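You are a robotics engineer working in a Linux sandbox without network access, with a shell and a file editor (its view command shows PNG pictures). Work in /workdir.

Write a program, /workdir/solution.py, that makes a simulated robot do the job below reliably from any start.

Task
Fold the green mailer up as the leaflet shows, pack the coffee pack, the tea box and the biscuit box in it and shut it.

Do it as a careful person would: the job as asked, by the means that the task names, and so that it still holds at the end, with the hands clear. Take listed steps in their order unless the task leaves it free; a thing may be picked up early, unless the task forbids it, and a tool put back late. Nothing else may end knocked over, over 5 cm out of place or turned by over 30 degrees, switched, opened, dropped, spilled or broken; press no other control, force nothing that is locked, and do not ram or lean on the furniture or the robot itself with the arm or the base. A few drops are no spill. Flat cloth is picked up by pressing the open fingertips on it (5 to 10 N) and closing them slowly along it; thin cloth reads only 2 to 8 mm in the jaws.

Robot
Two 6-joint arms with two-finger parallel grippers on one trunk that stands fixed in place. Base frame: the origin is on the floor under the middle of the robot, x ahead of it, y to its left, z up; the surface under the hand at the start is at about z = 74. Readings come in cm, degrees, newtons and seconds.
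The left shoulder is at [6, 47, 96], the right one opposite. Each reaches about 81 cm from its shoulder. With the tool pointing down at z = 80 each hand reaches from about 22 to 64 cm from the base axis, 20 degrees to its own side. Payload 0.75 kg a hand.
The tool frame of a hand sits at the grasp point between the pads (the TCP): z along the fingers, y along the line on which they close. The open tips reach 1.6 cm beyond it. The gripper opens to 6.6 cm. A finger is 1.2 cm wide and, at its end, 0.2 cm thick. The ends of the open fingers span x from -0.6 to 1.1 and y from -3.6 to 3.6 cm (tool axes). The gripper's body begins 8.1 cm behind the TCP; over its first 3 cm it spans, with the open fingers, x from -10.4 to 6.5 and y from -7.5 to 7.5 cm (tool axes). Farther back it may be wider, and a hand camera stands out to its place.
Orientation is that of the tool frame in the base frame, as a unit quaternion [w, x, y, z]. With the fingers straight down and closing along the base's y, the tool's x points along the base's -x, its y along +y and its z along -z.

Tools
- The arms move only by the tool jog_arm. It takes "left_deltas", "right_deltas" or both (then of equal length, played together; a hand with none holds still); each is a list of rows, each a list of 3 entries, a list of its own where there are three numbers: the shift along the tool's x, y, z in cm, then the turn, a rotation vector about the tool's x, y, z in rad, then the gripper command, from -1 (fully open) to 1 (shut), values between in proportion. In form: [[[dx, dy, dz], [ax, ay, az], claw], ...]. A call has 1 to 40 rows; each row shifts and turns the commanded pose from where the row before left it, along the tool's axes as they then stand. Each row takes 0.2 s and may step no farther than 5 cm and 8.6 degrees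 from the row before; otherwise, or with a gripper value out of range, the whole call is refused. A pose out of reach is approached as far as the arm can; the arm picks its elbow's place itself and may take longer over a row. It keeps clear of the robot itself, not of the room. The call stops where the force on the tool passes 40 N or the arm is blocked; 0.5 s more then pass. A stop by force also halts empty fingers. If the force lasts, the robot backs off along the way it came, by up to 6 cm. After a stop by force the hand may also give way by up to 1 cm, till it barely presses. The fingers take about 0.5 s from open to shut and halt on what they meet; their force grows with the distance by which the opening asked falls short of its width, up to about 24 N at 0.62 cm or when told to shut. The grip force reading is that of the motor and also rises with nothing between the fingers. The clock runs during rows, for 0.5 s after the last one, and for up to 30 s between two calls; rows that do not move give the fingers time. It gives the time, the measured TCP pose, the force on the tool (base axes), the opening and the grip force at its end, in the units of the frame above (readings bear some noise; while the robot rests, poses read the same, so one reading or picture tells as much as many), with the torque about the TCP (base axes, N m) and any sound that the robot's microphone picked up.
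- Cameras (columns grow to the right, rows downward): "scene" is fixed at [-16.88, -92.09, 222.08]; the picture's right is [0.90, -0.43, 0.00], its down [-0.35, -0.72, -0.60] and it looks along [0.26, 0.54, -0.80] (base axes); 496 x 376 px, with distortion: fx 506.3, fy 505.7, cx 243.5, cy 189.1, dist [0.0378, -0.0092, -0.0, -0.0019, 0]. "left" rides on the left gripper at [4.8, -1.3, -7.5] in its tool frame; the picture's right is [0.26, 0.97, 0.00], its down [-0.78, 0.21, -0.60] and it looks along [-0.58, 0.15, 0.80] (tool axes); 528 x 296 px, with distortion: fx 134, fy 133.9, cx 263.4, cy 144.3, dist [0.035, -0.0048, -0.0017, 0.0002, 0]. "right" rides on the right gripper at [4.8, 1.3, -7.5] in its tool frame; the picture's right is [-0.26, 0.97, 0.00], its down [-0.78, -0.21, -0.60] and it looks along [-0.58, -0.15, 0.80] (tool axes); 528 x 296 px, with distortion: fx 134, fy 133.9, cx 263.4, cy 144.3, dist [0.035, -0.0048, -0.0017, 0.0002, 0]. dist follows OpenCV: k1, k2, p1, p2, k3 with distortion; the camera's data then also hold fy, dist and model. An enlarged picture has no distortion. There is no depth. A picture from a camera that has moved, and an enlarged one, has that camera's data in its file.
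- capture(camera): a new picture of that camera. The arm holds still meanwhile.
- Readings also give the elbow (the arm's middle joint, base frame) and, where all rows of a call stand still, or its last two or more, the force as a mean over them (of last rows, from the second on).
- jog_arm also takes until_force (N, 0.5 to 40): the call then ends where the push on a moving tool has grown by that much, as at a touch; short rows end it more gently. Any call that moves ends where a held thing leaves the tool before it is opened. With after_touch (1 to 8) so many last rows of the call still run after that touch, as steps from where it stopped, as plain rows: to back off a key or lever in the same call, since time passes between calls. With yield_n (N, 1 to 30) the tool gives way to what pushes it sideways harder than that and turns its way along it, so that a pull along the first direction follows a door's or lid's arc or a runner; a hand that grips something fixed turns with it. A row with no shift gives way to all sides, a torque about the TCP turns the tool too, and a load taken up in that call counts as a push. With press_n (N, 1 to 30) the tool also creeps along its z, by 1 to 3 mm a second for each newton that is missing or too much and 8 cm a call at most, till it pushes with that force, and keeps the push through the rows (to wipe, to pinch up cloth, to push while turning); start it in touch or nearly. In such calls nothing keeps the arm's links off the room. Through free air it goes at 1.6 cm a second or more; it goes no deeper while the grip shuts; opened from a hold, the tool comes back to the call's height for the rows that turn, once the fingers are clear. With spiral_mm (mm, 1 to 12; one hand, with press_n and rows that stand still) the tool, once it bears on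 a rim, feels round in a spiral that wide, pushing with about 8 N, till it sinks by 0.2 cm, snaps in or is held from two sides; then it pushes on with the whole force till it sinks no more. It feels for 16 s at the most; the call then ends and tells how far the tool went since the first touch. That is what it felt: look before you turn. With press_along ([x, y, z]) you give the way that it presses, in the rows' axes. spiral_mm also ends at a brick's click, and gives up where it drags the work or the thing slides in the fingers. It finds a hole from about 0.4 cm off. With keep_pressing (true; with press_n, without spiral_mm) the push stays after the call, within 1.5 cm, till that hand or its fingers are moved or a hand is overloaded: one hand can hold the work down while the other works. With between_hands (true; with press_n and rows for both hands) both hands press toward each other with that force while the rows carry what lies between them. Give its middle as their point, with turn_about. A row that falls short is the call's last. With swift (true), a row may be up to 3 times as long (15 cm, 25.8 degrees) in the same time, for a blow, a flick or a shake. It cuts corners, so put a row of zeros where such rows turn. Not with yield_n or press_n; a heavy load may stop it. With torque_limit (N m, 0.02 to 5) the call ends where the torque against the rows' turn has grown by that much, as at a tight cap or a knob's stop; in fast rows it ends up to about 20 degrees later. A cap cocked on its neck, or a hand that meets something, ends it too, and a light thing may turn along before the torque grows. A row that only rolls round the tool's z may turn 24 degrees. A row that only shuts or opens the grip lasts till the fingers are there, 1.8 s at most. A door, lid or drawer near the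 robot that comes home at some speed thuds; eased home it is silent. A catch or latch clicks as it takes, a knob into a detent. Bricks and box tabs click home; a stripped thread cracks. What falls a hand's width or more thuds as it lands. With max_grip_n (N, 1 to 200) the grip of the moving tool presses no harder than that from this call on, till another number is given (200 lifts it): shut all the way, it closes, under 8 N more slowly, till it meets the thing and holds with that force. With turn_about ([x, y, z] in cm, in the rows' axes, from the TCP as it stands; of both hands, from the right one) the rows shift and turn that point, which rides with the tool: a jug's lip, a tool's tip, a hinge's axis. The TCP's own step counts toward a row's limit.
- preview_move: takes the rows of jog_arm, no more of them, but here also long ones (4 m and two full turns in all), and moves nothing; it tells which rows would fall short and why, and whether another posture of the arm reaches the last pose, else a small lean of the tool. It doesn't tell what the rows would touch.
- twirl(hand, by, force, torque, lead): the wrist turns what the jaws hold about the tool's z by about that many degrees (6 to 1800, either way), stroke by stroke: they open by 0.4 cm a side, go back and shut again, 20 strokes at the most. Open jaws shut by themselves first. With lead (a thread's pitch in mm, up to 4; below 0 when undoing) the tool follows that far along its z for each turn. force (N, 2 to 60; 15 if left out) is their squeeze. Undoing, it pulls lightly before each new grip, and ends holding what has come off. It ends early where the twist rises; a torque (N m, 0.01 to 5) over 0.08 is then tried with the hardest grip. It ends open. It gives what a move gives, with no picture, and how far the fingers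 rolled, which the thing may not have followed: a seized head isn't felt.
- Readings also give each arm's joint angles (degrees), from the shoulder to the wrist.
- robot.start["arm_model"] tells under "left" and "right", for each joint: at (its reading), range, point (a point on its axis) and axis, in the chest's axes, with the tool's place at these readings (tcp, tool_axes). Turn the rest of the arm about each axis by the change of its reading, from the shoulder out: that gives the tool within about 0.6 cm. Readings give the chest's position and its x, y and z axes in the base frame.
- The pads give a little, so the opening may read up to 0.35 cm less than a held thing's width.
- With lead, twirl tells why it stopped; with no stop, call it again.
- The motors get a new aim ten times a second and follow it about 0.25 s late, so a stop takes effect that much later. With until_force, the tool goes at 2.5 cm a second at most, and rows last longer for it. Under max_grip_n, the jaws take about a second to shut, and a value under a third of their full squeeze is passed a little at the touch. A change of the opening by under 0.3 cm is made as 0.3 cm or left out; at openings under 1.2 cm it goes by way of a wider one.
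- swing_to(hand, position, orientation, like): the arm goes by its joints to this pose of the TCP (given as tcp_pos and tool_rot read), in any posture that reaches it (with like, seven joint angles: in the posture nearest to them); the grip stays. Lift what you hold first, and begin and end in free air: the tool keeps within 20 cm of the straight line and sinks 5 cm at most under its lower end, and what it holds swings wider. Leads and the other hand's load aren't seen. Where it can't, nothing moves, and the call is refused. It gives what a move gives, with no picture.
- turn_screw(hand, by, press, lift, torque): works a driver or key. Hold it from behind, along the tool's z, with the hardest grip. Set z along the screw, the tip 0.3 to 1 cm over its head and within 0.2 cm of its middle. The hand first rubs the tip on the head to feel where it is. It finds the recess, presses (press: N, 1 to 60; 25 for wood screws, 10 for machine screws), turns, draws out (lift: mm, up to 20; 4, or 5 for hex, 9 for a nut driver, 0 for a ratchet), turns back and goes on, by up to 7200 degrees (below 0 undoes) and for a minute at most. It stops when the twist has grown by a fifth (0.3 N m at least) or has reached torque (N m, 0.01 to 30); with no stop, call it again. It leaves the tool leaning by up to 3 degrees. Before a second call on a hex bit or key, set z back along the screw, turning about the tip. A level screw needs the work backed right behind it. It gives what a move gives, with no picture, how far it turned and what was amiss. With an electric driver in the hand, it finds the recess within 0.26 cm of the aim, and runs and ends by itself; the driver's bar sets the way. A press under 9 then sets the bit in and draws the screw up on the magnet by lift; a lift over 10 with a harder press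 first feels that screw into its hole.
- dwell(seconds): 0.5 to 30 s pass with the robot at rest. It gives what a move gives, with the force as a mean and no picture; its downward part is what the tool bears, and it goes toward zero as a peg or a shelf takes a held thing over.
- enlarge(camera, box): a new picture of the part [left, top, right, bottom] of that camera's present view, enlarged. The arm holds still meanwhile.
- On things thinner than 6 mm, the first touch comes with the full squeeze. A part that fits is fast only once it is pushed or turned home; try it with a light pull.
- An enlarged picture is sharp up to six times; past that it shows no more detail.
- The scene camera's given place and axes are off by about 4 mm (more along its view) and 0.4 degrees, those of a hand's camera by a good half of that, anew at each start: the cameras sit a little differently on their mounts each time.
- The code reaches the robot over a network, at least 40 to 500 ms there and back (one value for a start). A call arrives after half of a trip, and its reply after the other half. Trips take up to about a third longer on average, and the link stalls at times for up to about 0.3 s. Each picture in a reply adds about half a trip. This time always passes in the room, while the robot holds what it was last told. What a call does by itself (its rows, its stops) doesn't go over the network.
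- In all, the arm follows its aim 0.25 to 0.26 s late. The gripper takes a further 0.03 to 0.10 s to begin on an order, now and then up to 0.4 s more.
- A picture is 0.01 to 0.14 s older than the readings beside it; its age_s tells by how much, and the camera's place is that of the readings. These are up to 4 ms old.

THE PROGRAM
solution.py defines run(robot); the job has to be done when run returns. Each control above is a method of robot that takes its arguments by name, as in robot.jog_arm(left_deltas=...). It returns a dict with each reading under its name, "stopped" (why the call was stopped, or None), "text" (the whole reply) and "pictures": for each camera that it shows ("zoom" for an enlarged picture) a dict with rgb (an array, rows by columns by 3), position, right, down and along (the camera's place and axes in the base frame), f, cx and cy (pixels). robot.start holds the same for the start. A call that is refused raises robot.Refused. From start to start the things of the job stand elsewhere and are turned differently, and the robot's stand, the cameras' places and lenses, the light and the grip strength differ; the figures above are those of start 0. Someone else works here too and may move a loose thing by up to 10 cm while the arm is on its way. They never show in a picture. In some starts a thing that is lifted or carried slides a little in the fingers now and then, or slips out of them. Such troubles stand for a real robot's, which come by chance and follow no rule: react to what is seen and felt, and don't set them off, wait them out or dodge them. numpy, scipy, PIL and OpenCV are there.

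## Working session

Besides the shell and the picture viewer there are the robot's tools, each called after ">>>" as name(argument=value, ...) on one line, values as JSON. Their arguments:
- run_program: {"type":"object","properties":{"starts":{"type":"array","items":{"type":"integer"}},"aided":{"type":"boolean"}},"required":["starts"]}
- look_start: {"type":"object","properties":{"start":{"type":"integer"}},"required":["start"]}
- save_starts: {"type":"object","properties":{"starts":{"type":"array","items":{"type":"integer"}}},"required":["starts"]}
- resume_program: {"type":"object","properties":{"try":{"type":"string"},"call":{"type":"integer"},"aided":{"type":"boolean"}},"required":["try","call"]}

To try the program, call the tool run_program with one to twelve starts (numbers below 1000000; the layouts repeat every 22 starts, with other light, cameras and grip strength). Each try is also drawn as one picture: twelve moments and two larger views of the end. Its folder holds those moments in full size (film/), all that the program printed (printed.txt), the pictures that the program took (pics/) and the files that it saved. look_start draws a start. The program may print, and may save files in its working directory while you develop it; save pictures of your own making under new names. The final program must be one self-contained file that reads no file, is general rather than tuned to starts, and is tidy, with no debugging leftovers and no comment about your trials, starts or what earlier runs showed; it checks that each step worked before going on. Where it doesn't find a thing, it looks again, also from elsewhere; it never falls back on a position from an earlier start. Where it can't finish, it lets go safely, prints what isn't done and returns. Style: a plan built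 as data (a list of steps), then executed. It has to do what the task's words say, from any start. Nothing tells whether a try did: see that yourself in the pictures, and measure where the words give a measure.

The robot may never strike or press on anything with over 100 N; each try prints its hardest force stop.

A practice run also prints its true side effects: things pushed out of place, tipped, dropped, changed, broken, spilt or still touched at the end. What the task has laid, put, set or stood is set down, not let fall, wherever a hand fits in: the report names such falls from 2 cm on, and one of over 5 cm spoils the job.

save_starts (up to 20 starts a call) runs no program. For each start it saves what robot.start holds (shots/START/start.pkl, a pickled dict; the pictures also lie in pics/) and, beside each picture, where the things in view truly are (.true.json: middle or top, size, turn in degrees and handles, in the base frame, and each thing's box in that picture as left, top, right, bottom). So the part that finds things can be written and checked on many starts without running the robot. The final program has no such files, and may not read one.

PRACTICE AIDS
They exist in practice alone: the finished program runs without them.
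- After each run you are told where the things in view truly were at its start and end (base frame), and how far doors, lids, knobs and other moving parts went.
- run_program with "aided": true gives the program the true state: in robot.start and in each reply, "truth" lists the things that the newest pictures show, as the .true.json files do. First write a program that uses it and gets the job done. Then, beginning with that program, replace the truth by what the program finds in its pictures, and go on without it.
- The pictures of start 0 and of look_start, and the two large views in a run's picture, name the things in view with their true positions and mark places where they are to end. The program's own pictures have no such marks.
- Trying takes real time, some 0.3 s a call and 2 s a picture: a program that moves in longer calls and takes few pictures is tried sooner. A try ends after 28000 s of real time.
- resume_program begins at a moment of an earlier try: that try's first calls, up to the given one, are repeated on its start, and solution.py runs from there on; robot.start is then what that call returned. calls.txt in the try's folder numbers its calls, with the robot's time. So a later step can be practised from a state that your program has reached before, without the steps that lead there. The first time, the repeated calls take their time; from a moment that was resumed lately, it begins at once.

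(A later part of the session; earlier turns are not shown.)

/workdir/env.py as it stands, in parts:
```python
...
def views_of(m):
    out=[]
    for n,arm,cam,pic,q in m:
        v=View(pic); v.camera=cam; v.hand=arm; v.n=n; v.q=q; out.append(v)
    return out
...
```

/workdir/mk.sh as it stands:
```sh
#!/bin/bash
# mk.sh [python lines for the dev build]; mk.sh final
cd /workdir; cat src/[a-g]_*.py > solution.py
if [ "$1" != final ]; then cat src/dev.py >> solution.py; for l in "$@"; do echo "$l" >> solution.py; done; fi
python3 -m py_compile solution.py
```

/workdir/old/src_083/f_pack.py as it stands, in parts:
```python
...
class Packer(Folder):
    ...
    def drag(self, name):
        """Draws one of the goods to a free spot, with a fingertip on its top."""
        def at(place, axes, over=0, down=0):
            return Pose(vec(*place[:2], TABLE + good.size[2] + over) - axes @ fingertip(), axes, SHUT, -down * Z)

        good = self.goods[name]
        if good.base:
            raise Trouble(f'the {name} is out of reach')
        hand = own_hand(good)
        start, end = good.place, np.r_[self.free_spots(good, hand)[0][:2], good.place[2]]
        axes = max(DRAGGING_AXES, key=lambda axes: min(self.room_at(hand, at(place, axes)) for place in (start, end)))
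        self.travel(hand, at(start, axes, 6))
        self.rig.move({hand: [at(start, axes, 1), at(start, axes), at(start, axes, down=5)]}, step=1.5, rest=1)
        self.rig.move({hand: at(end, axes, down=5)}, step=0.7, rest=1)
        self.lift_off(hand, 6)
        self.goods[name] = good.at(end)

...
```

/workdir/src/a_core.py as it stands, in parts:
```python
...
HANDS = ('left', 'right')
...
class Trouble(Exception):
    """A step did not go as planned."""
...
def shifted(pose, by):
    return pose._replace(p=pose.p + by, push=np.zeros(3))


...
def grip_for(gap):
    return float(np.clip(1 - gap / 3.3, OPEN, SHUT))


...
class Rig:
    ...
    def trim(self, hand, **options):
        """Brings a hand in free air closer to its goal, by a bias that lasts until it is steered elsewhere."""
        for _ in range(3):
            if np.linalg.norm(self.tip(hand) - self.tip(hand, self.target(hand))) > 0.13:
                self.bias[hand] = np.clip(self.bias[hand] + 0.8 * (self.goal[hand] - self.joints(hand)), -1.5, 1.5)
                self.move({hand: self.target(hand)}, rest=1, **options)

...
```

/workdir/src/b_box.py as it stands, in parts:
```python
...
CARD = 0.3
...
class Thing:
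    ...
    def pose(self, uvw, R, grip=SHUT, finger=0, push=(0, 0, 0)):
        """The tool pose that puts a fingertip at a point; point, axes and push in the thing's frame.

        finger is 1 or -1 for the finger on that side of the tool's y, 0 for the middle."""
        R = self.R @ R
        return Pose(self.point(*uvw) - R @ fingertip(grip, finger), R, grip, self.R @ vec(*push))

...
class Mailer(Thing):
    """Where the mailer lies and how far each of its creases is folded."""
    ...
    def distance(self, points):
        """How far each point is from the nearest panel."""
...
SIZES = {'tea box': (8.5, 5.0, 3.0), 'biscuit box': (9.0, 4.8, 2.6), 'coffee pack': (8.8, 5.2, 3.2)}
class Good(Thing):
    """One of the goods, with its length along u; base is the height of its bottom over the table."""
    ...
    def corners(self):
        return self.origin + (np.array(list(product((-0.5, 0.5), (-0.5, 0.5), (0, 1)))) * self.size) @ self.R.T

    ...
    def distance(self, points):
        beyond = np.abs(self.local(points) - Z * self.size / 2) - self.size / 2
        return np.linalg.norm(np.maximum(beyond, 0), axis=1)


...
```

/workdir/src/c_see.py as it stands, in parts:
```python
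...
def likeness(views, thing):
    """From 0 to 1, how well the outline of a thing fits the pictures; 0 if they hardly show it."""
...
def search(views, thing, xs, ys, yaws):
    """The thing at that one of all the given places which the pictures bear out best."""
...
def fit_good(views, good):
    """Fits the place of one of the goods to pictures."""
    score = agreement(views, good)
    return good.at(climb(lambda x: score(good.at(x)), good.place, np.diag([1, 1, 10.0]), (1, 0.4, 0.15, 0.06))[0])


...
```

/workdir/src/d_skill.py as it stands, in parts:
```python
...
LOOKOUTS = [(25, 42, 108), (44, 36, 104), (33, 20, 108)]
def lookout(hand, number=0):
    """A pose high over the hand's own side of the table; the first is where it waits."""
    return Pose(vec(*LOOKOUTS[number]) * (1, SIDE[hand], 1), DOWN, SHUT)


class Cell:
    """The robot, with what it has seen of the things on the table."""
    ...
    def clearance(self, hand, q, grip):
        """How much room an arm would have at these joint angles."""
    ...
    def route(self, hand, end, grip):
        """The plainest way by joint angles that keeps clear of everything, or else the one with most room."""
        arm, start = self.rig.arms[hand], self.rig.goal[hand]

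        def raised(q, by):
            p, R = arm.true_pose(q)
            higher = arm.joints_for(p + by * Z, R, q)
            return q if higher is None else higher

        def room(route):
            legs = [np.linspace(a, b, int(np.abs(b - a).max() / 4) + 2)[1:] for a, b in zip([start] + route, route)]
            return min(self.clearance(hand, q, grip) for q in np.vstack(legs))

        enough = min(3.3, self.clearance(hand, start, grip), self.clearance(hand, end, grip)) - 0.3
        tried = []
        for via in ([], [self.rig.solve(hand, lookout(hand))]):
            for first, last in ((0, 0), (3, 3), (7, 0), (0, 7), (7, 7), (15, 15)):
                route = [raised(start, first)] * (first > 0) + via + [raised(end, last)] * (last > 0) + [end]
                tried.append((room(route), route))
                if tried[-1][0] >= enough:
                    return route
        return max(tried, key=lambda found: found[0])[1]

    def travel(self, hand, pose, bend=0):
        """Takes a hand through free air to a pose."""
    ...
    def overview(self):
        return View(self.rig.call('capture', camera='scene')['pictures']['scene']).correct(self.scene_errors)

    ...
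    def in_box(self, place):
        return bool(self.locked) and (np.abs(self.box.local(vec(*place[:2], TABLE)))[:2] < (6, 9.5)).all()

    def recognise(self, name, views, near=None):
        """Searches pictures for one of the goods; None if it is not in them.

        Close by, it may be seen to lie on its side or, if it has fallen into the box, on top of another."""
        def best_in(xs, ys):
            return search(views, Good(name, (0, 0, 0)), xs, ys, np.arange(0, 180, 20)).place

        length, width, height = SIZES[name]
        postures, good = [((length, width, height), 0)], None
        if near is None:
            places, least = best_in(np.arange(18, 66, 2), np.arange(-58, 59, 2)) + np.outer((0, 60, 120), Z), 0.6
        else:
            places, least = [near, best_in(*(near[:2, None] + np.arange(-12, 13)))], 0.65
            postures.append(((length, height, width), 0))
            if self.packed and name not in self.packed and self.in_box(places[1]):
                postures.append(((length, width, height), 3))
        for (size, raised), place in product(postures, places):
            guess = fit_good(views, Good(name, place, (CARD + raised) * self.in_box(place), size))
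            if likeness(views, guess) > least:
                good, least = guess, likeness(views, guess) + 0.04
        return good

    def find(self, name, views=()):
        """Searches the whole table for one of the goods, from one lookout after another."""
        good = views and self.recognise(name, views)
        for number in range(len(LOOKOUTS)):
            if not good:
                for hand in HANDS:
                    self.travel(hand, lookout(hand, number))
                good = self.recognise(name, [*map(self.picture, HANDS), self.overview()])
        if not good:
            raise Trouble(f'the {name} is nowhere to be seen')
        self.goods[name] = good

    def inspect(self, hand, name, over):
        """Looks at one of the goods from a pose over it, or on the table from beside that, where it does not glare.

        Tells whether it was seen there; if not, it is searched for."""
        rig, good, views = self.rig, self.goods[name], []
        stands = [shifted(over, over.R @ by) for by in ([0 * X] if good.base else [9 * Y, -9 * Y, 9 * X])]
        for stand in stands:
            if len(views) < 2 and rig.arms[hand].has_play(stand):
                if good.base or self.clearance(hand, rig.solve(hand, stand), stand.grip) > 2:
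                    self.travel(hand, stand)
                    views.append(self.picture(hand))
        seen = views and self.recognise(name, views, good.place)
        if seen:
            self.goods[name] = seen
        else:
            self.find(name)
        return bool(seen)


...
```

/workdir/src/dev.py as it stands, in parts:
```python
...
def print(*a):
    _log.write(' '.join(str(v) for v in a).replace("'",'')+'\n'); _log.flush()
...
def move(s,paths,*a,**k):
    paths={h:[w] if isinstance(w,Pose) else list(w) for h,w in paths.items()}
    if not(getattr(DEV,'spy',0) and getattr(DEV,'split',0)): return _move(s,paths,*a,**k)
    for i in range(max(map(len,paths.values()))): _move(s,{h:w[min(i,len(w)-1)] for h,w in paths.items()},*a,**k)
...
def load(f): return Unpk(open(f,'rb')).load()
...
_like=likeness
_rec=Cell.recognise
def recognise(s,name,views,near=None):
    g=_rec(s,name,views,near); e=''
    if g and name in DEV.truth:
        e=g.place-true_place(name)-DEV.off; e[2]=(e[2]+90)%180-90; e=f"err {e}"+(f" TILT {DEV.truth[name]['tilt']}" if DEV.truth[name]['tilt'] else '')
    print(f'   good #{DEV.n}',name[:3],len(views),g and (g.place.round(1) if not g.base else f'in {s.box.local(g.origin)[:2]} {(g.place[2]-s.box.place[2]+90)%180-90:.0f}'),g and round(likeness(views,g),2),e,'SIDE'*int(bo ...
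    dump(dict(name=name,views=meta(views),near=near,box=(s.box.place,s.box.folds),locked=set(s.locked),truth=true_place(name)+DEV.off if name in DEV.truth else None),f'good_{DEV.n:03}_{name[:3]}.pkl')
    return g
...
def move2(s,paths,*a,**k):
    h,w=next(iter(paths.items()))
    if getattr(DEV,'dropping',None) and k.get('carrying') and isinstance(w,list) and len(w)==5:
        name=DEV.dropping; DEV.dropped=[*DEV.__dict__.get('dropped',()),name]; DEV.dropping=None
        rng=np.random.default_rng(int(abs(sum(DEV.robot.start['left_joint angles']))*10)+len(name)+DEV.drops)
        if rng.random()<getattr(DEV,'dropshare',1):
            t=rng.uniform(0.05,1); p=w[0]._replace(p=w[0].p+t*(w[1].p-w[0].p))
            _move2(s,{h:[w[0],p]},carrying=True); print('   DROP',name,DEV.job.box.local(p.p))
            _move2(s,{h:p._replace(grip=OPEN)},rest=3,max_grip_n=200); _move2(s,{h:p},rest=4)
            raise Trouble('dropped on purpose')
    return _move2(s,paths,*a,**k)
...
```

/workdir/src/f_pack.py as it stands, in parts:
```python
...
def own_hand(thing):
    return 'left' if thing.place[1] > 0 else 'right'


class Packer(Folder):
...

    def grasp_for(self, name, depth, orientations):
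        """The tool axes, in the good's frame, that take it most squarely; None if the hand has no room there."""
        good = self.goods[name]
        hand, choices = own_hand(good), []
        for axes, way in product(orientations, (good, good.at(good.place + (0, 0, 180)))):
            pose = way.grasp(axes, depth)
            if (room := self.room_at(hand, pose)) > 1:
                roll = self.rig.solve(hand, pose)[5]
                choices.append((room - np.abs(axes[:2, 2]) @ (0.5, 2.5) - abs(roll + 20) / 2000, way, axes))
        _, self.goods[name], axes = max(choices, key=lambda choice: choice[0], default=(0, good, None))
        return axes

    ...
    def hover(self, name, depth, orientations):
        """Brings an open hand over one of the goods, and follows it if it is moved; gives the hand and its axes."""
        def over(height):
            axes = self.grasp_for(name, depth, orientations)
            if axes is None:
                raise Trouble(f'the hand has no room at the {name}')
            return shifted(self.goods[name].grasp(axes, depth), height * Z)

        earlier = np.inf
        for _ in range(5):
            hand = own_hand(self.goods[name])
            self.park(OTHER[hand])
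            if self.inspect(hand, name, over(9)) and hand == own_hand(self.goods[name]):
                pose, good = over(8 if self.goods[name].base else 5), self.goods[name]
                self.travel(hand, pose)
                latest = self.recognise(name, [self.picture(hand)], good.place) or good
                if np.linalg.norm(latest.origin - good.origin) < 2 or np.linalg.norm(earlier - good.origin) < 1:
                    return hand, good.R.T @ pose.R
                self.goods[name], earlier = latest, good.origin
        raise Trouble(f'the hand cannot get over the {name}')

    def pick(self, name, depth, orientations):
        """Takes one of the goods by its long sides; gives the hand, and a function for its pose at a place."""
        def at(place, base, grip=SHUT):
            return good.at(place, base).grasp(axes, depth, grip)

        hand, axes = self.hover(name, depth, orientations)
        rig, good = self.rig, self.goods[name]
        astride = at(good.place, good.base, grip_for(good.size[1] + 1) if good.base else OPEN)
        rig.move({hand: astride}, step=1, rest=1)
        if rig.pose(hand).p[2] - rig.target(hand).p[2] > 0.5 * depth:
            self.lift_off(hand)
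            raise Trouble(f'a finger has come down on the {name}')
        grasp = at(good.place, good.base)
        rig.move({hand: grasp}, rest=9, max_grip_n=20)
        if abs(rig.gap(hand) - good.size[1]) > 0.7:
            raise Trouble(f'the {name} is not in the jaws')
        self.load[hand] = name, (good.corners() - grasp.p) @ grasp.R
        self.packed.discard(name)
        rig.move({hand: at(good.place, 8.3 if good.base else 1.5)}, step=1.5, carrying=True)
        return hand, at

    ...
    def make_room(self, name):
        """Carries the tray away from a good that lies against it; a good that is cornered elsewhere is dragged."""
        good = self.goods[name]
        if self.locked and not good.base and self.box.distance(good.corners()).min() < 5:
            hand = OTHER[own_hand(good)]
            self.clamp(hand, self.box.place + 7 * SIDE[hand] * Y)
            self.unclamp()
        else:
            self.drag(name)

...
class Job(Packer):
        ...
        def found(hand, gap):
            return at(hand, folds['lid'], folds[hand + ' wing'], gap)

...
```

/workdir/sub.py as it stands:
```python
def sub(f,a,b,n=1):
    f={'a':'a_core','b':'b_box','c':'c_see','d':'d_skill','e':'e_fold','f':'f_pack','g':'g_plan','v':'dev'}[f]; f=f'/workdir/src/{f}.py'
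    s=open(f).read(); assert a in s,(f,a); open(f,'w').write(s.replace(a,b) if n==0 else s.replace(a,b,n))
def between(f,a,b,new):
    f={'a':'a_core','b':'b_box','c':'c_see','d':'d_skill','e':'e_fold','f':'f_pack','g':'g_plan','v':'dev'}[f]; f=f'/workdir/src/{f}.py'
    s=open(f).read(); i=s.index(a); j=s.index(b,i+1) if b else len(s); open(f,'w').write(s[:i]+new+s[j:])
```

View /workdir/v/a.png

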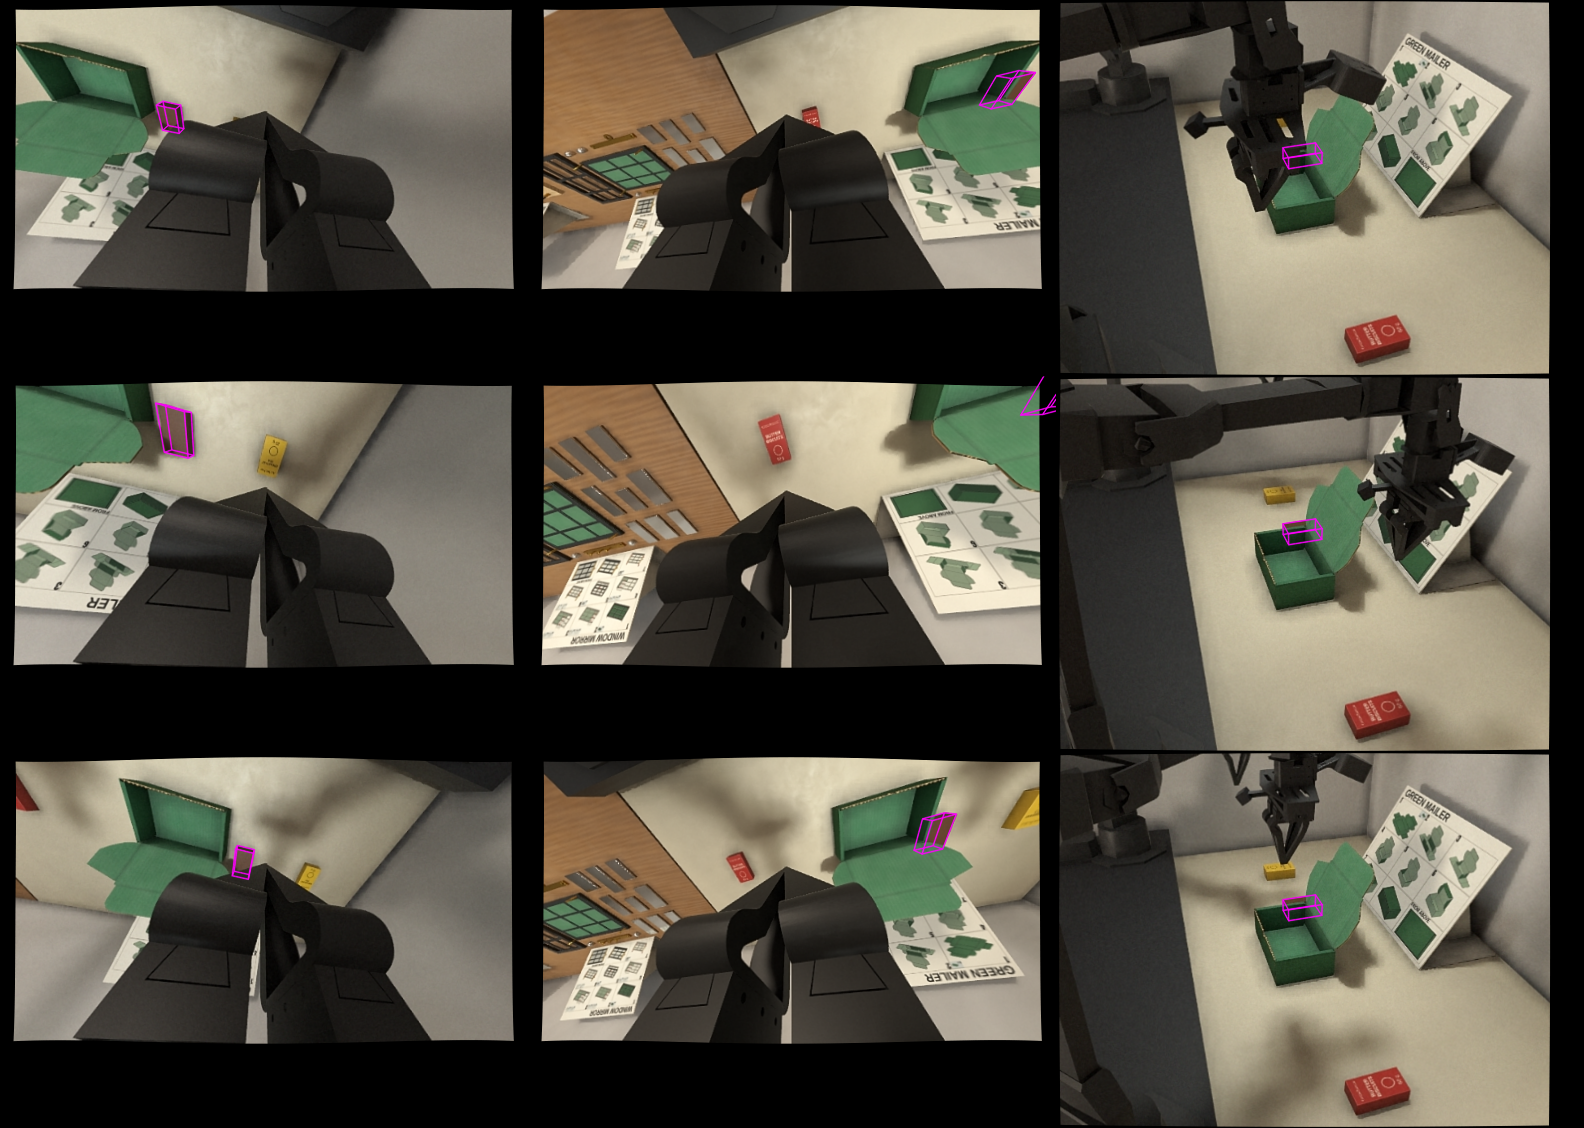

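```bash
cd /workdir && cp -r src old/src_098 && cat > e1.py <<'EOF'
from sub import *
between('d','    def recognise(','    def inspect(','''    def recognise(self, name, views, near=None):
        """Searches pictures for one of the goods; None if it is not in them.

        Close by, it may be seen to have turned over or, if it has fallen into the box, to lie on top of another."""
        def best_in(xs, ys):
            return search(views, Good(name, (0, 0, 0)), xs, ys, np.arange(0, 180, 20)).place

        postures, good = [(self.goods[name].size if name in self.goods else SIZES[name], 0)], None
        if near is None:
            places, least = best_in(np.arange(18, 66, 2), np.arange(-58, 59, 2)) + np.outer((0, 60, 120), Z), 0.6
        else:
            places, least = [near, best_in(*(near[:2, None] + np.arange(-12, 13)))], 0.65
            postures.append((self.goods[name].size[[0, 2, 1]], 0))
            if self.packed and name not in self.packed and self.in_box(places[1]):
                postures.append((SIZES[name], 3))
        for (size, raised), place in product(postures, places):
            guess = fit_good(views, Good(name, place, (CARD + raised) * self.in_box(place), size))
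            possible = guess.place[0] > 18 and self.in_box(guess.place) == self.in_box(place)
            if possible and likeness(views, guess) > least:
                good, least = guess, likeness(views, guess) + 0.04
        return good

    def find(self, name, views=()):
        """Searches the whole table for one of the goods, from one lookout after another; the mailer may hide it."""
        good = views and self.recognise(name, views)
        for number in range(len(LOOKOUTS)):
            if not good:
                for hand in HANDS:
                    self.travel(hand, lookout(hand, number))
                views = [*map(self.picture, HANDS), self.overview()]
                for view in views:
                    view.shows['mailer'] = 0 * view.shows['mailer']
                good = self.recognise(name, views)
        if not good:
            raise Trouble(f'the {name} is nowhere to be seen')
        self.goods[name] = good

''')
sub('f','''                if np.linalg.norm(latest.origin - good.origin) < 2 or np.linalg.norm(earlier - good.origin) < 1:
''','''                same = np.linalg.norm(latest.origin - good.origin) < 2 and latest.size[2] == good.size[2]
                if same or np.linalg.norm(earlier - good.origin) < 1:
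''')
sub('f','''        hand, choices = own_hand(good), []
        for axes''','''        hand, choices = own_hand(good), []
        if self.beside_tray(good, 2):
            return None
        for axes''')
sub('f','''    def grasp_for(''','''    def beside_tray(self, good, within):
        return bool(self.locked) and not good.base and self.box.distance(good.corners()).min() < within

    def grasp_for(''')
sub('f',"        if self.locked and not good.base and self.box.distance(good.corners()).min() < 5:\n","        if self.beside_tray(good, 5):\n")
EOF
python3 e1.py && sed -n 1,44p src/c_see.py && cat > t1.py <<'EOF'
exec(open('env.py').read())
from multiprocessing import Pool
def one(f):
    d=load(f)
    if d['truth'] is None: return
    c=Cell.__new__(Cell); c.box=Mailer(*d['box']); c.locked=d['locked']; c.goods={}; c.packed=set()
    if d['near'] is not None or len(d['views'])!=3: return
    V=views_of(d['views']); o=f[5:]
    for blind in (0,1):
        if blind:
            for v in V: v.shows['mailer']=0*v.shows['mailer']
        g=_rec(c,d['name'],V)
        o+='  '+(f"{np.linalg.norm((g.place-d['truth'])[:2]):5.1f} {_like(V,g):.2f}" if g else '   None   ')
    return o+f"  truth {d['truth'].round()}"
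fs=sorted(glob.glob('runs/09[3-8]_start*/good_*.pkl'))
with Pool(8) as p:
    R=[r for r in p.map(one,fs,8) if r]
print(len(R)); print('\n'.join(R[:70]))
EOF
time python3 t1.py
```

```text
# ---------------------------------------------------------------- pictures

def hues(rgb):
    """Redness, blueness and brightness of a picture, as logarithms that are zero for the table."""
    r, g, b = np.moveaxis(rgb[::4, ::4], -1, 0)
    beige = rgb[::4, ::4][(b > 0.6 * r) & (b < r) & (r > 0.93 * g) & (r < 1.25 * g) & (g > 60)]
    table = np.median(beige / beige[:, 1:2], 0) * np.percentile(beige[:, 1], 70) if len(beige) else vec(170, 160, 145)
    red, green, blue = np.moveaxis(np.log((cv2.GaussianBlur(rgb, (0, 0), 0.7) + 10) / (table + 10)), -1, 0)
    return red - green, blue - green, green


def is_green(rgb):
    return rgb[..., 1] - np.maximum(rgb[..., 0], rgb[..., 2]) > 0.11 * (rgb[..., 1] + 12)


def blobs(mask):
    """The mask without its specks, each of its patches filled up to its hull."""
    mask = cv2.morphologyEx(np.uint8(mask), cv2.MORPH_OPEN, np.ones((3, 3)))
    mask = cv2.morphologyEx(mask, cv2.MORPH_CLOSE, np.ones((5, 5)))
    for outline in cv2.findContours(mask, cv2.RETR_EXTERNAL, cv2.CHAIN_APPROX_SIMPLE)[0]:
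        cv2.fillConvexPoly(mask, cv2.convexHull(outline), 1)
    return mask > 0


def sort_colours(rgb):
    """For each pixel, whether it shows the mailer, one of its cut edges, one of the goods, or something pale."""
    red, blue, light = hues(rgb)
    green = is_green(rgb) & (red < -0.13) & (light > -2.2)
    yellow = blobs((blue < -0.35) & (blue < -2.2 * red) & (red > -0.08)) & ~green
    scarlet = blobs((red > 0.38) & (blue > -0.3 * red)) & ~green & ~yellow
    fringed = cv2.dilate(np.uint8(yellow | scarlet), np.ones((3, 3))) > 0
    brown = blobs((red > 0.075 - 0.015 * light) & (red + 0.7 * blue > 0.07) & ~fringed) & ~green & ~fringed
    pale = (light > -0.85) & ~(green | yellow | scarlet)
    bare = pale & (np.abs(red) < 0.1) & (np.abs(blue + 0.04) < 0.17) & ~brown
    tint = np.where(light > -1.7, np.clip(red, -0.35, 0), -0.35).astype(np.float32)
    cut = np.clip(cv2.morphologyEx(tint, cv2.MORPH_TOPHAT, np.ones((7, 7))) / 0.15 - 0.3, 0, 1)
    cut *= cv2.blur(np.float32(green), (9, 9)) > 0.3
    masks = {'mailer': green, 'tea box': yellow, 'biscuit box': scarlet, 'coffee pack': brown,
             'pale': pale, 'bare': bare, 'cut': cut}
    return {name: np.float32(mask) for name, mask in masks.items()}


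46
093_start40/good_101_cof.pkl     None        None     truth [23. 32. 82.]
093_start40/good_108_cof.pkl    0.8 0.87    0.8 0.87  truth [23. 32. 82.]
093_start40/good_126_cof.pkl     None        None     truth [23. 33. 82.]
093_start40/good_133_cof.pkl    0.8 0.90    0.8 0.90  truth [23. 33. 82.]
094_start35/good_513_bis.pkl    1.6 0.65    0.1 0.96  truth [ 40. -18.  -1.]
094_start62/good_096_cof.pkl     None        None     truth [22. 31. 82.]
094_start62/good_101_cof.pkl     None        None     truth [22. 31. 82.]
094_start62/good_106_cof.pkl    0.5 0.97    0.5 0.97  truth [22. 31. 82.]
098_start10/good_634_tea.pkl    5.4 0.64    1.6 0.69  truth [ 41.  11. 176.]
098_start10/good_648_tea.pkl    3.9 0.61    1.7 0.68  truth [ 41.  11. 176.]
098_start10/good_836_bis.pkl     None       5.7 0.95  truth [40.  2. 21.]
098_start10/good_841_bis.pkl     None       5.4 0.74  truth [40.  2. 21.]
098_start10/good_846_bis.pkl    4.6 0.72    3.0 0.78  truth [40.  2. 21.]
098_start2/good_602_bis.pkl     None       6.7 0.84  truth [ 40.   3. 165.]
098_start2/good_607_bis.pkl     None       4.9 0.73  truth [ 40.   3. 165.]
098_start2/good_612_bis.pkl    3.6 0.85    3.6 0.87  truth [ 40.   3. 165.]
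098_start2/good_701_bis.pkl     None       2.9 0.67  truth [ 41.   1. 121.]
098_start2/good_706_bis.pkl     None       8.0 0.86  truth [ 41.   1. 121.]
098_start2/good_711_bis.pkl    3.6 0.85    3.5 0.87  truth [ 41.   1. 121.]
098_start4/good_476_cof.pkl     None       4.4 1.00  truth [ 40.   5. 138.]
098_start4/good_481_cof.pkl     None        None     truth [ 40.   5. 138.]
098_start4/good_525_cof.pkl     None        None     truth [ 41.   8. 152.]
098_start4/good_530_cof.pkl     None        None     truth [ 41.   8. 152.]
098_start4/good_549_cof.pkl     None       1.8 0.84  truth [ 41.   8. 152.]
098_start4/good_567_cof.pkl     None       1.9 0.82  truth [ 41.   8. 152.]
098_start4/good_572_cof.pkl     None        None     truth [ 41.   8. 152.]
098_start4/good_591_cof.pkl     None       2.3 0.85  truth [ 41.   8. 152.]
098_start5/good_570_tea.pkl    0.4 0.84    0.2 0.92  truth [42. -2.  7.]
098_start6/good_460_cof.pkl     None        None     truth [ 40.   4. -45.]
098_start7/good_442_cof.pkl     None       0.6 0.87  truth [47. 17.  1.]
098_start7/good_447_cof.pkl     None       0.2 0.92  truth [47. 17.  1.]
098_start7/good_452_cof.pkl     None       0.4 0.93  truth [47. 17.  1.]
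098_start7/good_466_cof.pkl     None       0.4 0.87  truth [47. 17.  1.]
098_start7/good_471_cof.pkl     None       0.2 0.92  truth [47. 17.  1.]
098_start7/good_476_cof.pkl     None       0.4 0.92  truth [47. 17.  1.]
098_start7/good_490_cof.pkl     None       0.4 0.87  truth [47. 17.  1.]
098_start7/good_495_cof.pkl     None       0.2 0.91  truth [47. 17.  1.]
098_start7/good_500_cof.pkl     None       0.3 0.92  truth [47. 17.  1.]
098_start7/good_514_cof.pkl     None       0.3 0.86  truth [47. 17.  1.]
098_start7/good_519_cof.pkl     None       0.2 0.92  truth [47. 17.  1.]
098_start7/good_524_cof.pkl     None       0.4 0.92  truth [47. 17.  1.]
098_start7/good_538_cof.pkl     None       0.1 0.86  truth [47. 17.  1.]
098_start7/good_543_cof.pkl     None       0.2 0.91  truth [47. 17.  1.]
098_start7/good_548_cof.pkl     None       0.4 0.93  truth [47. 17.  1.]
098_start7/good_562_cof.pkl     None       0.4 0.87  truth [47. 17.  1.]
098_start7/good_567_cof.pkl    1.0 0.62    0.2 0.91  truth [47. 17.  1.]
real	1m6.999s
user	1m41.741s
sys	0m21.208s
```

```bash
cd /workdir && cat > e2.py <<'EOF'
from sub import *
sub('d','''        enough = min(3.3, self.clearance(hand, start, grip), self.clearance(hand, end, grip)) - 0.3
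''','''        enough = min(3.3, self.clearance(hand, start, grip), max(self.clearance(hand, end, grip), -1.2)) - 0.3
''')
sub('d','''        return max(tried, key=lambda found: found[0])[1]
''','''        most, route = max(tried, key=lambda found: found[0])
        if most < -1.5:
            raise Trouble(f'the {hand} hand finds no clear way')
        return route
''')
sub('f','''        rig.move({hand: astride}, step=1, rest=1)
        if rig.pose(hand).p[2] -''','''        if good.base:
            rig.move({hand: shifted(astride, (depth + 1) * Z)}, step=1.5, rest=1)
            rig.trim(hand)
        rig.move({hand: astride}, step=1, rest=1)
        if rig.pose(hand).p[2] -''')
sub('f','grip_for(good.size[1] + 1) if good.base','grip_for(good.size[1] + 1.2) if good.base')
EOF
python3 e2.py && cat src/e_fold.py; sed -n 308,319p runs/098_start8/calls.txt | cut -c1-150
```

```text
# ---------------------------------------------------------------- folding the tray

# For an ear's fold: how the wrist leans toward u and v, and the tool's roll, for the left hand.
EAR_WRISTS = {
    'front': np.array([(-20, -3, 12, 105), (60, -5, 17, 105), (100, -8, 16, 90), (130, -4, 14, 90), (160, -2, 14, 90)]),
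    'back': np.array([(-60, -17, 55, -35), (-20, -16, 54, -30), (30, -16, 53, -18), (100, -15, 53, 0),
                      (130, -19, 51, 13), (160, -28, 48, 25)]),
}


def span(first, last, step):
    """Even steps from first to last, without the first."""
    return np.linspace(first, last, int(abs(last - first) / step) + 2)[1:]


class Folder(Handler):
    """Folds the blank into a tray. Card springs back, so each crease is bent well past its angle."""

    def lift_wing(self):
        """Turns the right wing up a little with a fingertip against its edge, so that a finger gets under the lid."""
        def at(angle, radius=5.47, inward=0.0, upward=0.0):
            along, across = Z * sin(angle) - Y * cos(angle), Z * cos(angle) + Y * sin(angle)
            point = vec(19.8, -9.18, CARD / 2) + along * radius - across * 0.1
            axes = lean(-90, np.interp(angle, [0, 20], [17, 4]), 90)
            return self.box.pose(point, axes, OPEN, -1, upward * across - inward * along)

        def pressed(angle):
            return at(angle, inward=np.interp(angle, [0, 14], [13, 15]), upward=min(1 + angle / 4, 3))

        rig, outside = self.rig, 6.4
        self.press_down('left', (19.8, 5.5), lean(90, 32), 24, check=True)
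        self.travel('right', shifted(at(0, outside), 6 * Z))
        rig.move({'right': [shifted(at(0, outside), Z), at(0, outside), at(0, outside, upward=-2)]}, step=1.5, rest=1)
        rig.move({'right': at(0, upward=-2)}, step=0.3)
        rig.move({'right': at(0, inward=13, upward=-3)}, rest=2)
        rig.move({'right': [at(0, inward=13, upward=up) for up in (-2, -1.2, -0.5, 0, 0.5)]})
        for first, last in ((0, 7), (7, 15), (15, 42)):
            rig.move({'right': [*map(pressed, np.linspace(first, last, 8)[1:])]}, rest=2)
        rig.move({'right': [at(42), at(42, 7), shifted(at(0, 7.5), 6 * Z)]}, step=1.5)
        self.lift_off('left')

    def fork(self, angle, v=-10, crease=6.15):
        """The open right hand with one finger under the lid, which is turned up about a crease."""
        point = vec(crease, 0, CARD / 2) + turn(-Y, angle) @ vec(19.35 - crease, v, 0.1)
        return self.box.pose(point, lean(-90, 58, np.interp(angle, [15, 90], [90, 0])), OPEN, -1)

    def get_under_lid(self):
        """Slides a finger in under the right wing; gives the angle at which it meets the lid."""
        u, _, w = self.box.spot('lid', 19.35, 0)
        start = np.clip(np.degrees(np.arctan2(w, u - 6.15)) - 10, 0, 80)
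        self.travel('right', shifted(self.fork(start, -17), 5 * Z))
        self.rig.move({'right': [shifted(self.fork(start, -16), Z), self.fork(start, -16)]}, rest=1)
        self.rig.move({'right': self.fork(start)}, step=1, rest=1)
        return start

    def bend_front_wall(self):
        """Holds the front wall down and lifts the rest of the blank, so that this wall stays ajar."""
        rig = self.rig
        self.press_down('left', (-7.1, 3), turn(Y, 14) @ lean(90, 22), 20, check=True)
        self.get_under_lid()
        rig.move({'right': [self.fork(angle, crease=-6.15) for angle in span(0, 42, 6)]}, step=2, rest=1)
        rig.wait(5)
        rig.move({'right': [self.fork(angle, crease=-6.15) for angle in span(42, 0, 6)]}, step=2, rest=1)
        rig.move({'right': [self.fork(0, -17), shifted(self.fork(0, -18), 5 * Z)]}, step=1.5)
        self.lift_off('left')

    def raise_back_wall(self):
        """Swings the lid over with the open right hand, then presses the back wall's crease with its fingertips.

        The left hand holds the blank down whenever the crease is strained."""
        rig, box, fork, hinge = self.rig, self.box, self.fork, vec(6.15, 0, CARD / 2)

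        def thumb(angle, force=0, off=(0, 0, 0)):
            point = hinge + turn(-Y, angle) @ vec(5.2, 0, -np.interp(angle, [92, 120], [1, 0.2])) + off
            return box.pose(point, tilt(30, -30, -20), push=(0, 0, -force))

        def swing(first, last, back):
            rig.move({'right': [fork(angle) for angle in span(first, last, 8)]}, rest=1)
            rig.wait(6)
            rig.move({'right': [fork(angle) for angle in span(last, back, 8)]}, rest=1)
            self.note({'back wall': back, 'lid': 0})

        self.press_down('left', (-2.2, 6), lean(90, 30), 20, -0.8, check=True)
        swing(self.get_under_lid(), 92, 45)
        self.lift_off('left')
        self.press_down('left', (1.8, 19.5), lean(90, 40), 24, OPEN)
        swing(45, 134, 70)
        rig.move({'right': [fork(70, -19), shifted(fork(70, -22), 2 * Z)]})
        self.travel('right', thumb(85, off=(8, -14, 3)))
        rig.move({'right': [thumb(85, off=(5, -6, 0)), *map(thumb, (90, 105, 120, 134)), thumb(138, 8)]}, step=1)
        rig.move({'right': [thumb(145, 20), thumb(150, 30)]}, step=0.5, rest=1)
        rig.wait(18)
        rig.move({'right': [*map(thumb, (150, 135, 120, 105, 92, 85)), thumb(85, off=(2, -11, 6))]}, step=1)
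        self.lift_off('left')

    def raise_front_wall(self):
        """Scoops the front wall up near the hand that holds the blank, then bends it by its middle.

        The fingertip drags toward that hand meanwhile, so that the blank is not turned about it."""
        def at(angle, v, radius=5.0):
            behind = np.interp(angle, [0, 10, 90, 100], [-0.1, 0.1, 0.1, 0.2])
            point = vec(-6.15, v, CARD / 2) + turn(Y, angle) @ vec(-radius, 0, -behind)
            return self.box.pose(point, lean(180, 22, -90), np.interp(angle, [10, 40], [OPEN, 0]), 1)

        rig = self.rig
        self.press_down('left', (2.4, 13.5), lean(90, 45), 26, -0.3, check=True)
        self.travel('right', shifted(at(0, 7.5, 7.5), 6 * Z))
        rig.move({'right': at(0, 7.5, 7.5)}, step=1.5)
        scoop = [at(0, 7.5, 6), at(10, 7.5, 5.7), at(25, 7.5, 5.4), at(40, 7.5, 5.2), at(55, 7.5), at(70, 7)]
        rig.move({'right': [*scoop, at(50, 6), at(30, 5, 5.3), at(30, 2, 5.3)]}, step=0.7)
        rig.move({'right': [at(a, np.interp(a, [55, 100], [2, 3.8])) for a in span(30, 140, 12)]}, step=0.7, rest=1)
        rig.wait(10)
        rig.move({'right': [*(at(angle, 3) for angle in (120, 100, 72)), shifted(at(72, 3), 8 * Z)]})
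        self.lift_off('left')

    def fold_ear(self, hand, end, top, place):
        """Sweeps an ear round into the tray with a fingertip."""
        self.clamp(OTHER[hand], place)
        rig, box, side, way = self.rig, self.box, SIDE[hand], 1 if end == 'back' else -1
        wall = box.folds[end + ' wall']
        up, inward = vec(way * cos(wall), 0, sin(wall)), vec(-way * sin(wall), 0, cos(wall))

        def at(angle):
            height, radius, gap = 3.2, 4.6, 0.8
            if end == 'back':
                height = np.interp(angle, [0, 50], [2, height])
                radius = np.interp(angle, [-70, -30, 20], [7, 5, radius])
                gap = np.interp(angle, [-70, -30], [0, gap])
            along, across = side * Y * cos(angle) + inward * sin(angle), inward * cos(angle) - side * Y * sin(angle)
            point = vec(way * 6.15, side * 10, CARD / 2) + up * height + along * radius - across * gap
            keys = EAR_WRISTS[end]
            return box.pose(point, mirrored(hand, tilt(*(np.interp(angle, keys[:, 0], k) for k in keys.T[1:]))))

        start = min(box.folds[f'{hand} {end} ear'] - 25, 20)
        self.travel(hand, shifted(backed(at(start), 4), 4 * Z))
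        rig.move({hand: [backed(at(start), 4), at(start), *map(at, span(start, top, 10))]}, step=1.5, rest=1)
        rig.wait(10)
        rig.move({hand: [*map(at, span(top, 80, 10)), shifted(at(80), 7 * Z)]}, step=1.5)

    def curl_side(self, hand, place):
        """Gets a finger under a side and leads it over the ears, so that its creases keep a curl."""
        self.clamp(OTHER[hand], place)
        rig, side = self.rig, SIDE[hand]

        def at(v, w, u=-2, leaning=22, grip=0):
            axes = mirrored(hand, turn(Y, -10) @ lean(90, leaning, -90))
            return self.box.pose((u, side * v, w), axes, grip, side)

        def scoop(v, w):
            return at(v, w, -2.5, 40, OPEN)

        self.travel(hand, scoop(24.8, 7))
        rig.move({hand: scoop(24.8, 0.4)}, step=1.5)
        self.tip_back(16)
        rig.move({hand: scoop(21.8, 0.4)}, step=0.7, rest=1)
        self.tip_back(0)
        over = [(8.5, 10), (6.2, 8.8), (5.2, 6.4), (5.5, 5)]
        way = [(21, 2, -1.5, 33, -0.7), (19.5, 4.4, -1, 25, -0.3), (16, 7, -1), (12, 9.3, -1.5), *over]
        rig.move({hand: [at(*p) for p in way]}, step=1.2, rest=1)
        rig.wait(6)
        rig.move({hand: [at(*p) for p in over[::-1] + [(12, 11), (15, 14)]]}, step=1.5)

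    def right_back_wall(self, hand):
        """Pushes the back wall upright by the lid; where it leans, its ears stand in the way of the side."""
        def at(angle, v=9.3):
            point = self.box.but({'back wall': angle}).spot('lid', 20, v * SIDE[hand], -0.3)
            return self.box.pose(point, mirrored(hand, lean(100, 52)))

        self.travel(hand, at(66, 20))
        self.rig.move({hand: [at(66), at(88)]}, step=1.5, rest=3)
        self.rig.move({hand: [at(72), at(68, 20)]})
        self.note({'back wall': 90})

    def roll_side(self, hand, place):
        """Takes the curled side between the jaws, closes it round the ears and presses its tabs into the floor."""
        self.clamp(OTHER[hand], place)
        if not self.locked:
            self.right_back_wall(hand)
        rig, side = self.rig, SIDE[hand]

        def jaws(outer_v, outer_w, inner_v, inner_w, down=0):
            across = vec(outer_v - inner_v, inner_w - outer_w)
            axes = mirrored(hand, turn(Y, -20) @ lean(90, np.degrees(np.arctan2(across[1], across[0])), -90))
            grip = grip_for(np.linalg.norm(across) - 0.2)
            return self.box.pose((-2.4, side * outer_v, outer_w), axes, grip, side, (0, 0, -down))

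        def thumb(w, force=0):
            axes = mirrored(hand, turn(Y, -15) @ lean(90, 0, 180))
            return self.box.pose((-2, side * 9.7, w), axes, push=(0, 0, -force))

        self.travel(hand, jaws(18, 12, 15.5, 17.5))
        rig.move({hand: [jaws(18, 4.5, 15.5, 10), jaws(16, 3.5, 13.5, 9), jaws(10.7, 3.5, 8.2, 8.8)]}, step=2)
        closing = [(3.5, 8.4, 7.2, 2), (3.5, 8.45, 6, 6), (3.4, 8.4, 4.9, 6), (2.8, 8.1, 3.4, 4), (1.9, 7.8, 1.7)]
        rig.move({hand: [jaws(10.7, *rest) for rest in closing]}, step=0.5, turn_step=3, rest=1, max_grip_n=200)
        shut, clicks = jaws(10.1, 2, 9.9, 2), rig.clicks
        for _ in range(3):
            rig.move({hand: [jaws(10.7, 2, 8.7, 2), shut]}, step=0.3, rest=4)
            rig.move({hand: shut}, rest=2, max_grip_n=10)
            rig.move({hand: shut._replace(push=-26 * Z)}, rest=4)
            rig.move({hand: shut})
            rig.move({hand: shut._replace(grip=grip_for(2))}, rest=3, max_grip_n=200)
            if rig.clicks > clicks:
                break
        rig.move({hand: [jaws(11.6, 2, 8.4, 2), backed(jaws(11.6, 2, 8.4, 2), 7.5)]})
        if rig.clicks > clicks or hand + ' inner wall' in self.locked:
            self.note({hand + panel: 90 for panel in (' outer wall', ' inner wall')})
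            self.travel(hand, thumb(11))
            rig.move({hand: thumb(8)}, rest=1)
            for force in (10, 25):
                rig.move({hand: thumb(6.7, force)}, step=0.5, rest=3)
            rig.move({hand: [thumb(6.7), thumb(12)]})
            self.locked.add(hand + ' inner wall')
        else:
            raise Trouble('the tabs did not click home')

    def on_lid(self, angle, along, v, inward):
        return self.box.but({'lid': angle}).spot('lid', 12.45 + along, v, inward)

    def lean_lid_back(self):
        """Bends the lid back, out of the way of the hands."""
        def at(angle):
            return self.box.pose(self.on_lid(angle, 11, 5, 0.3), tilt(-45, 20, -90))

        self.clamp('right')
        start = self.box.folds['lid'] + 15
        self.travel('left', backed(at(start), 6))
        self.rig.move({'left': [at(start), *map(at, span(start, -60, 15))]}, step=2, rest=1)
        self.rig.wait(8)
        self.rig.move({'left': [at(-30), at(0), at(15)]}, step=2)
308 772.3 s jog_arm
309 772.5 s capture
310 772.8 s enlarge
311 778.3 s jog_arm
312 780.0 s jog_arm
313 781.9 s jog_arm
314 783.8 s jog_arm
315 785.7 s jog_arm
316 786.8 s jog_arm
317 792.8 s jog_arm
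318 794.3 s jog_arm
319 796.6 s jog_arm
```

```bash
cd /workdir && sed -i 's/t=rng.uniform(0.05,1)/t=rng.uniform(0.25,1)/' src/dev.py && ./mk.sh "DEV.drops=2" "DEV.dropshare=0.5" && time python3 dry.py 3 2>&1 | tail -12 | cut -c1-200
```

```text
set the tray straight            13 clamp 0.0 jump 9.3 q5 23.4 lim 26.0 room 3.7 other 23.1 body 8.3
pack the coffee pack             13 clamp 0.0 jump 7.5 q5 36.4 lim 21.1 room 3.1 other 37.3 body 8.2
push the coffee pack to its wall 6 clamp 0.0 jump 7.1 q5 50.6 lim 10.6 room 3.1 other 33.8 body 12.8
pack the tea box                 13 clamp 0.0 jump 12.1 q5 36.3 lim 9.4 room 1.4 other 31.1 body 8.2
push the tea box to its wall     6 clamp 0.0 jump 6.5 q5 47.4 lim 14.2 room 3.1 other 29.1 body 13.5
pack the biscuit box             14 clamp 0.0 jump 10.6 q5 39.1 lim 12.7 room 3.1 other 32.0 body 8.3
crease the flap                  24 clamp 0.0 jump 9.3 q5 28.5 lim 13.9 room 3.3 other 15.2 body 8.2
fold the wings in                21 clamp 0.0 jump 12.7 q5 5.7 lim 11.9 room 3.4 other 2.4 body 3.7
draw the box near                9 clamp 0.0 jump 10.5 q5 35.5 lim 5.0 room 1.0 other 17.0 body 12.9
tuck the flap in                 11 clamp 0.0 jump 10.5 q5 37.4 lim 10.4 room 3.4 other 4.1 body 5.3
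press the lid shut               9 clamp 0.0 jump 10.5 q5 47.7 lim 26.0 room 4.9 other 31.1 body 3.7
[] 379
real	0m42.064s
user	0m42.143s
sys	0m0.114s
```

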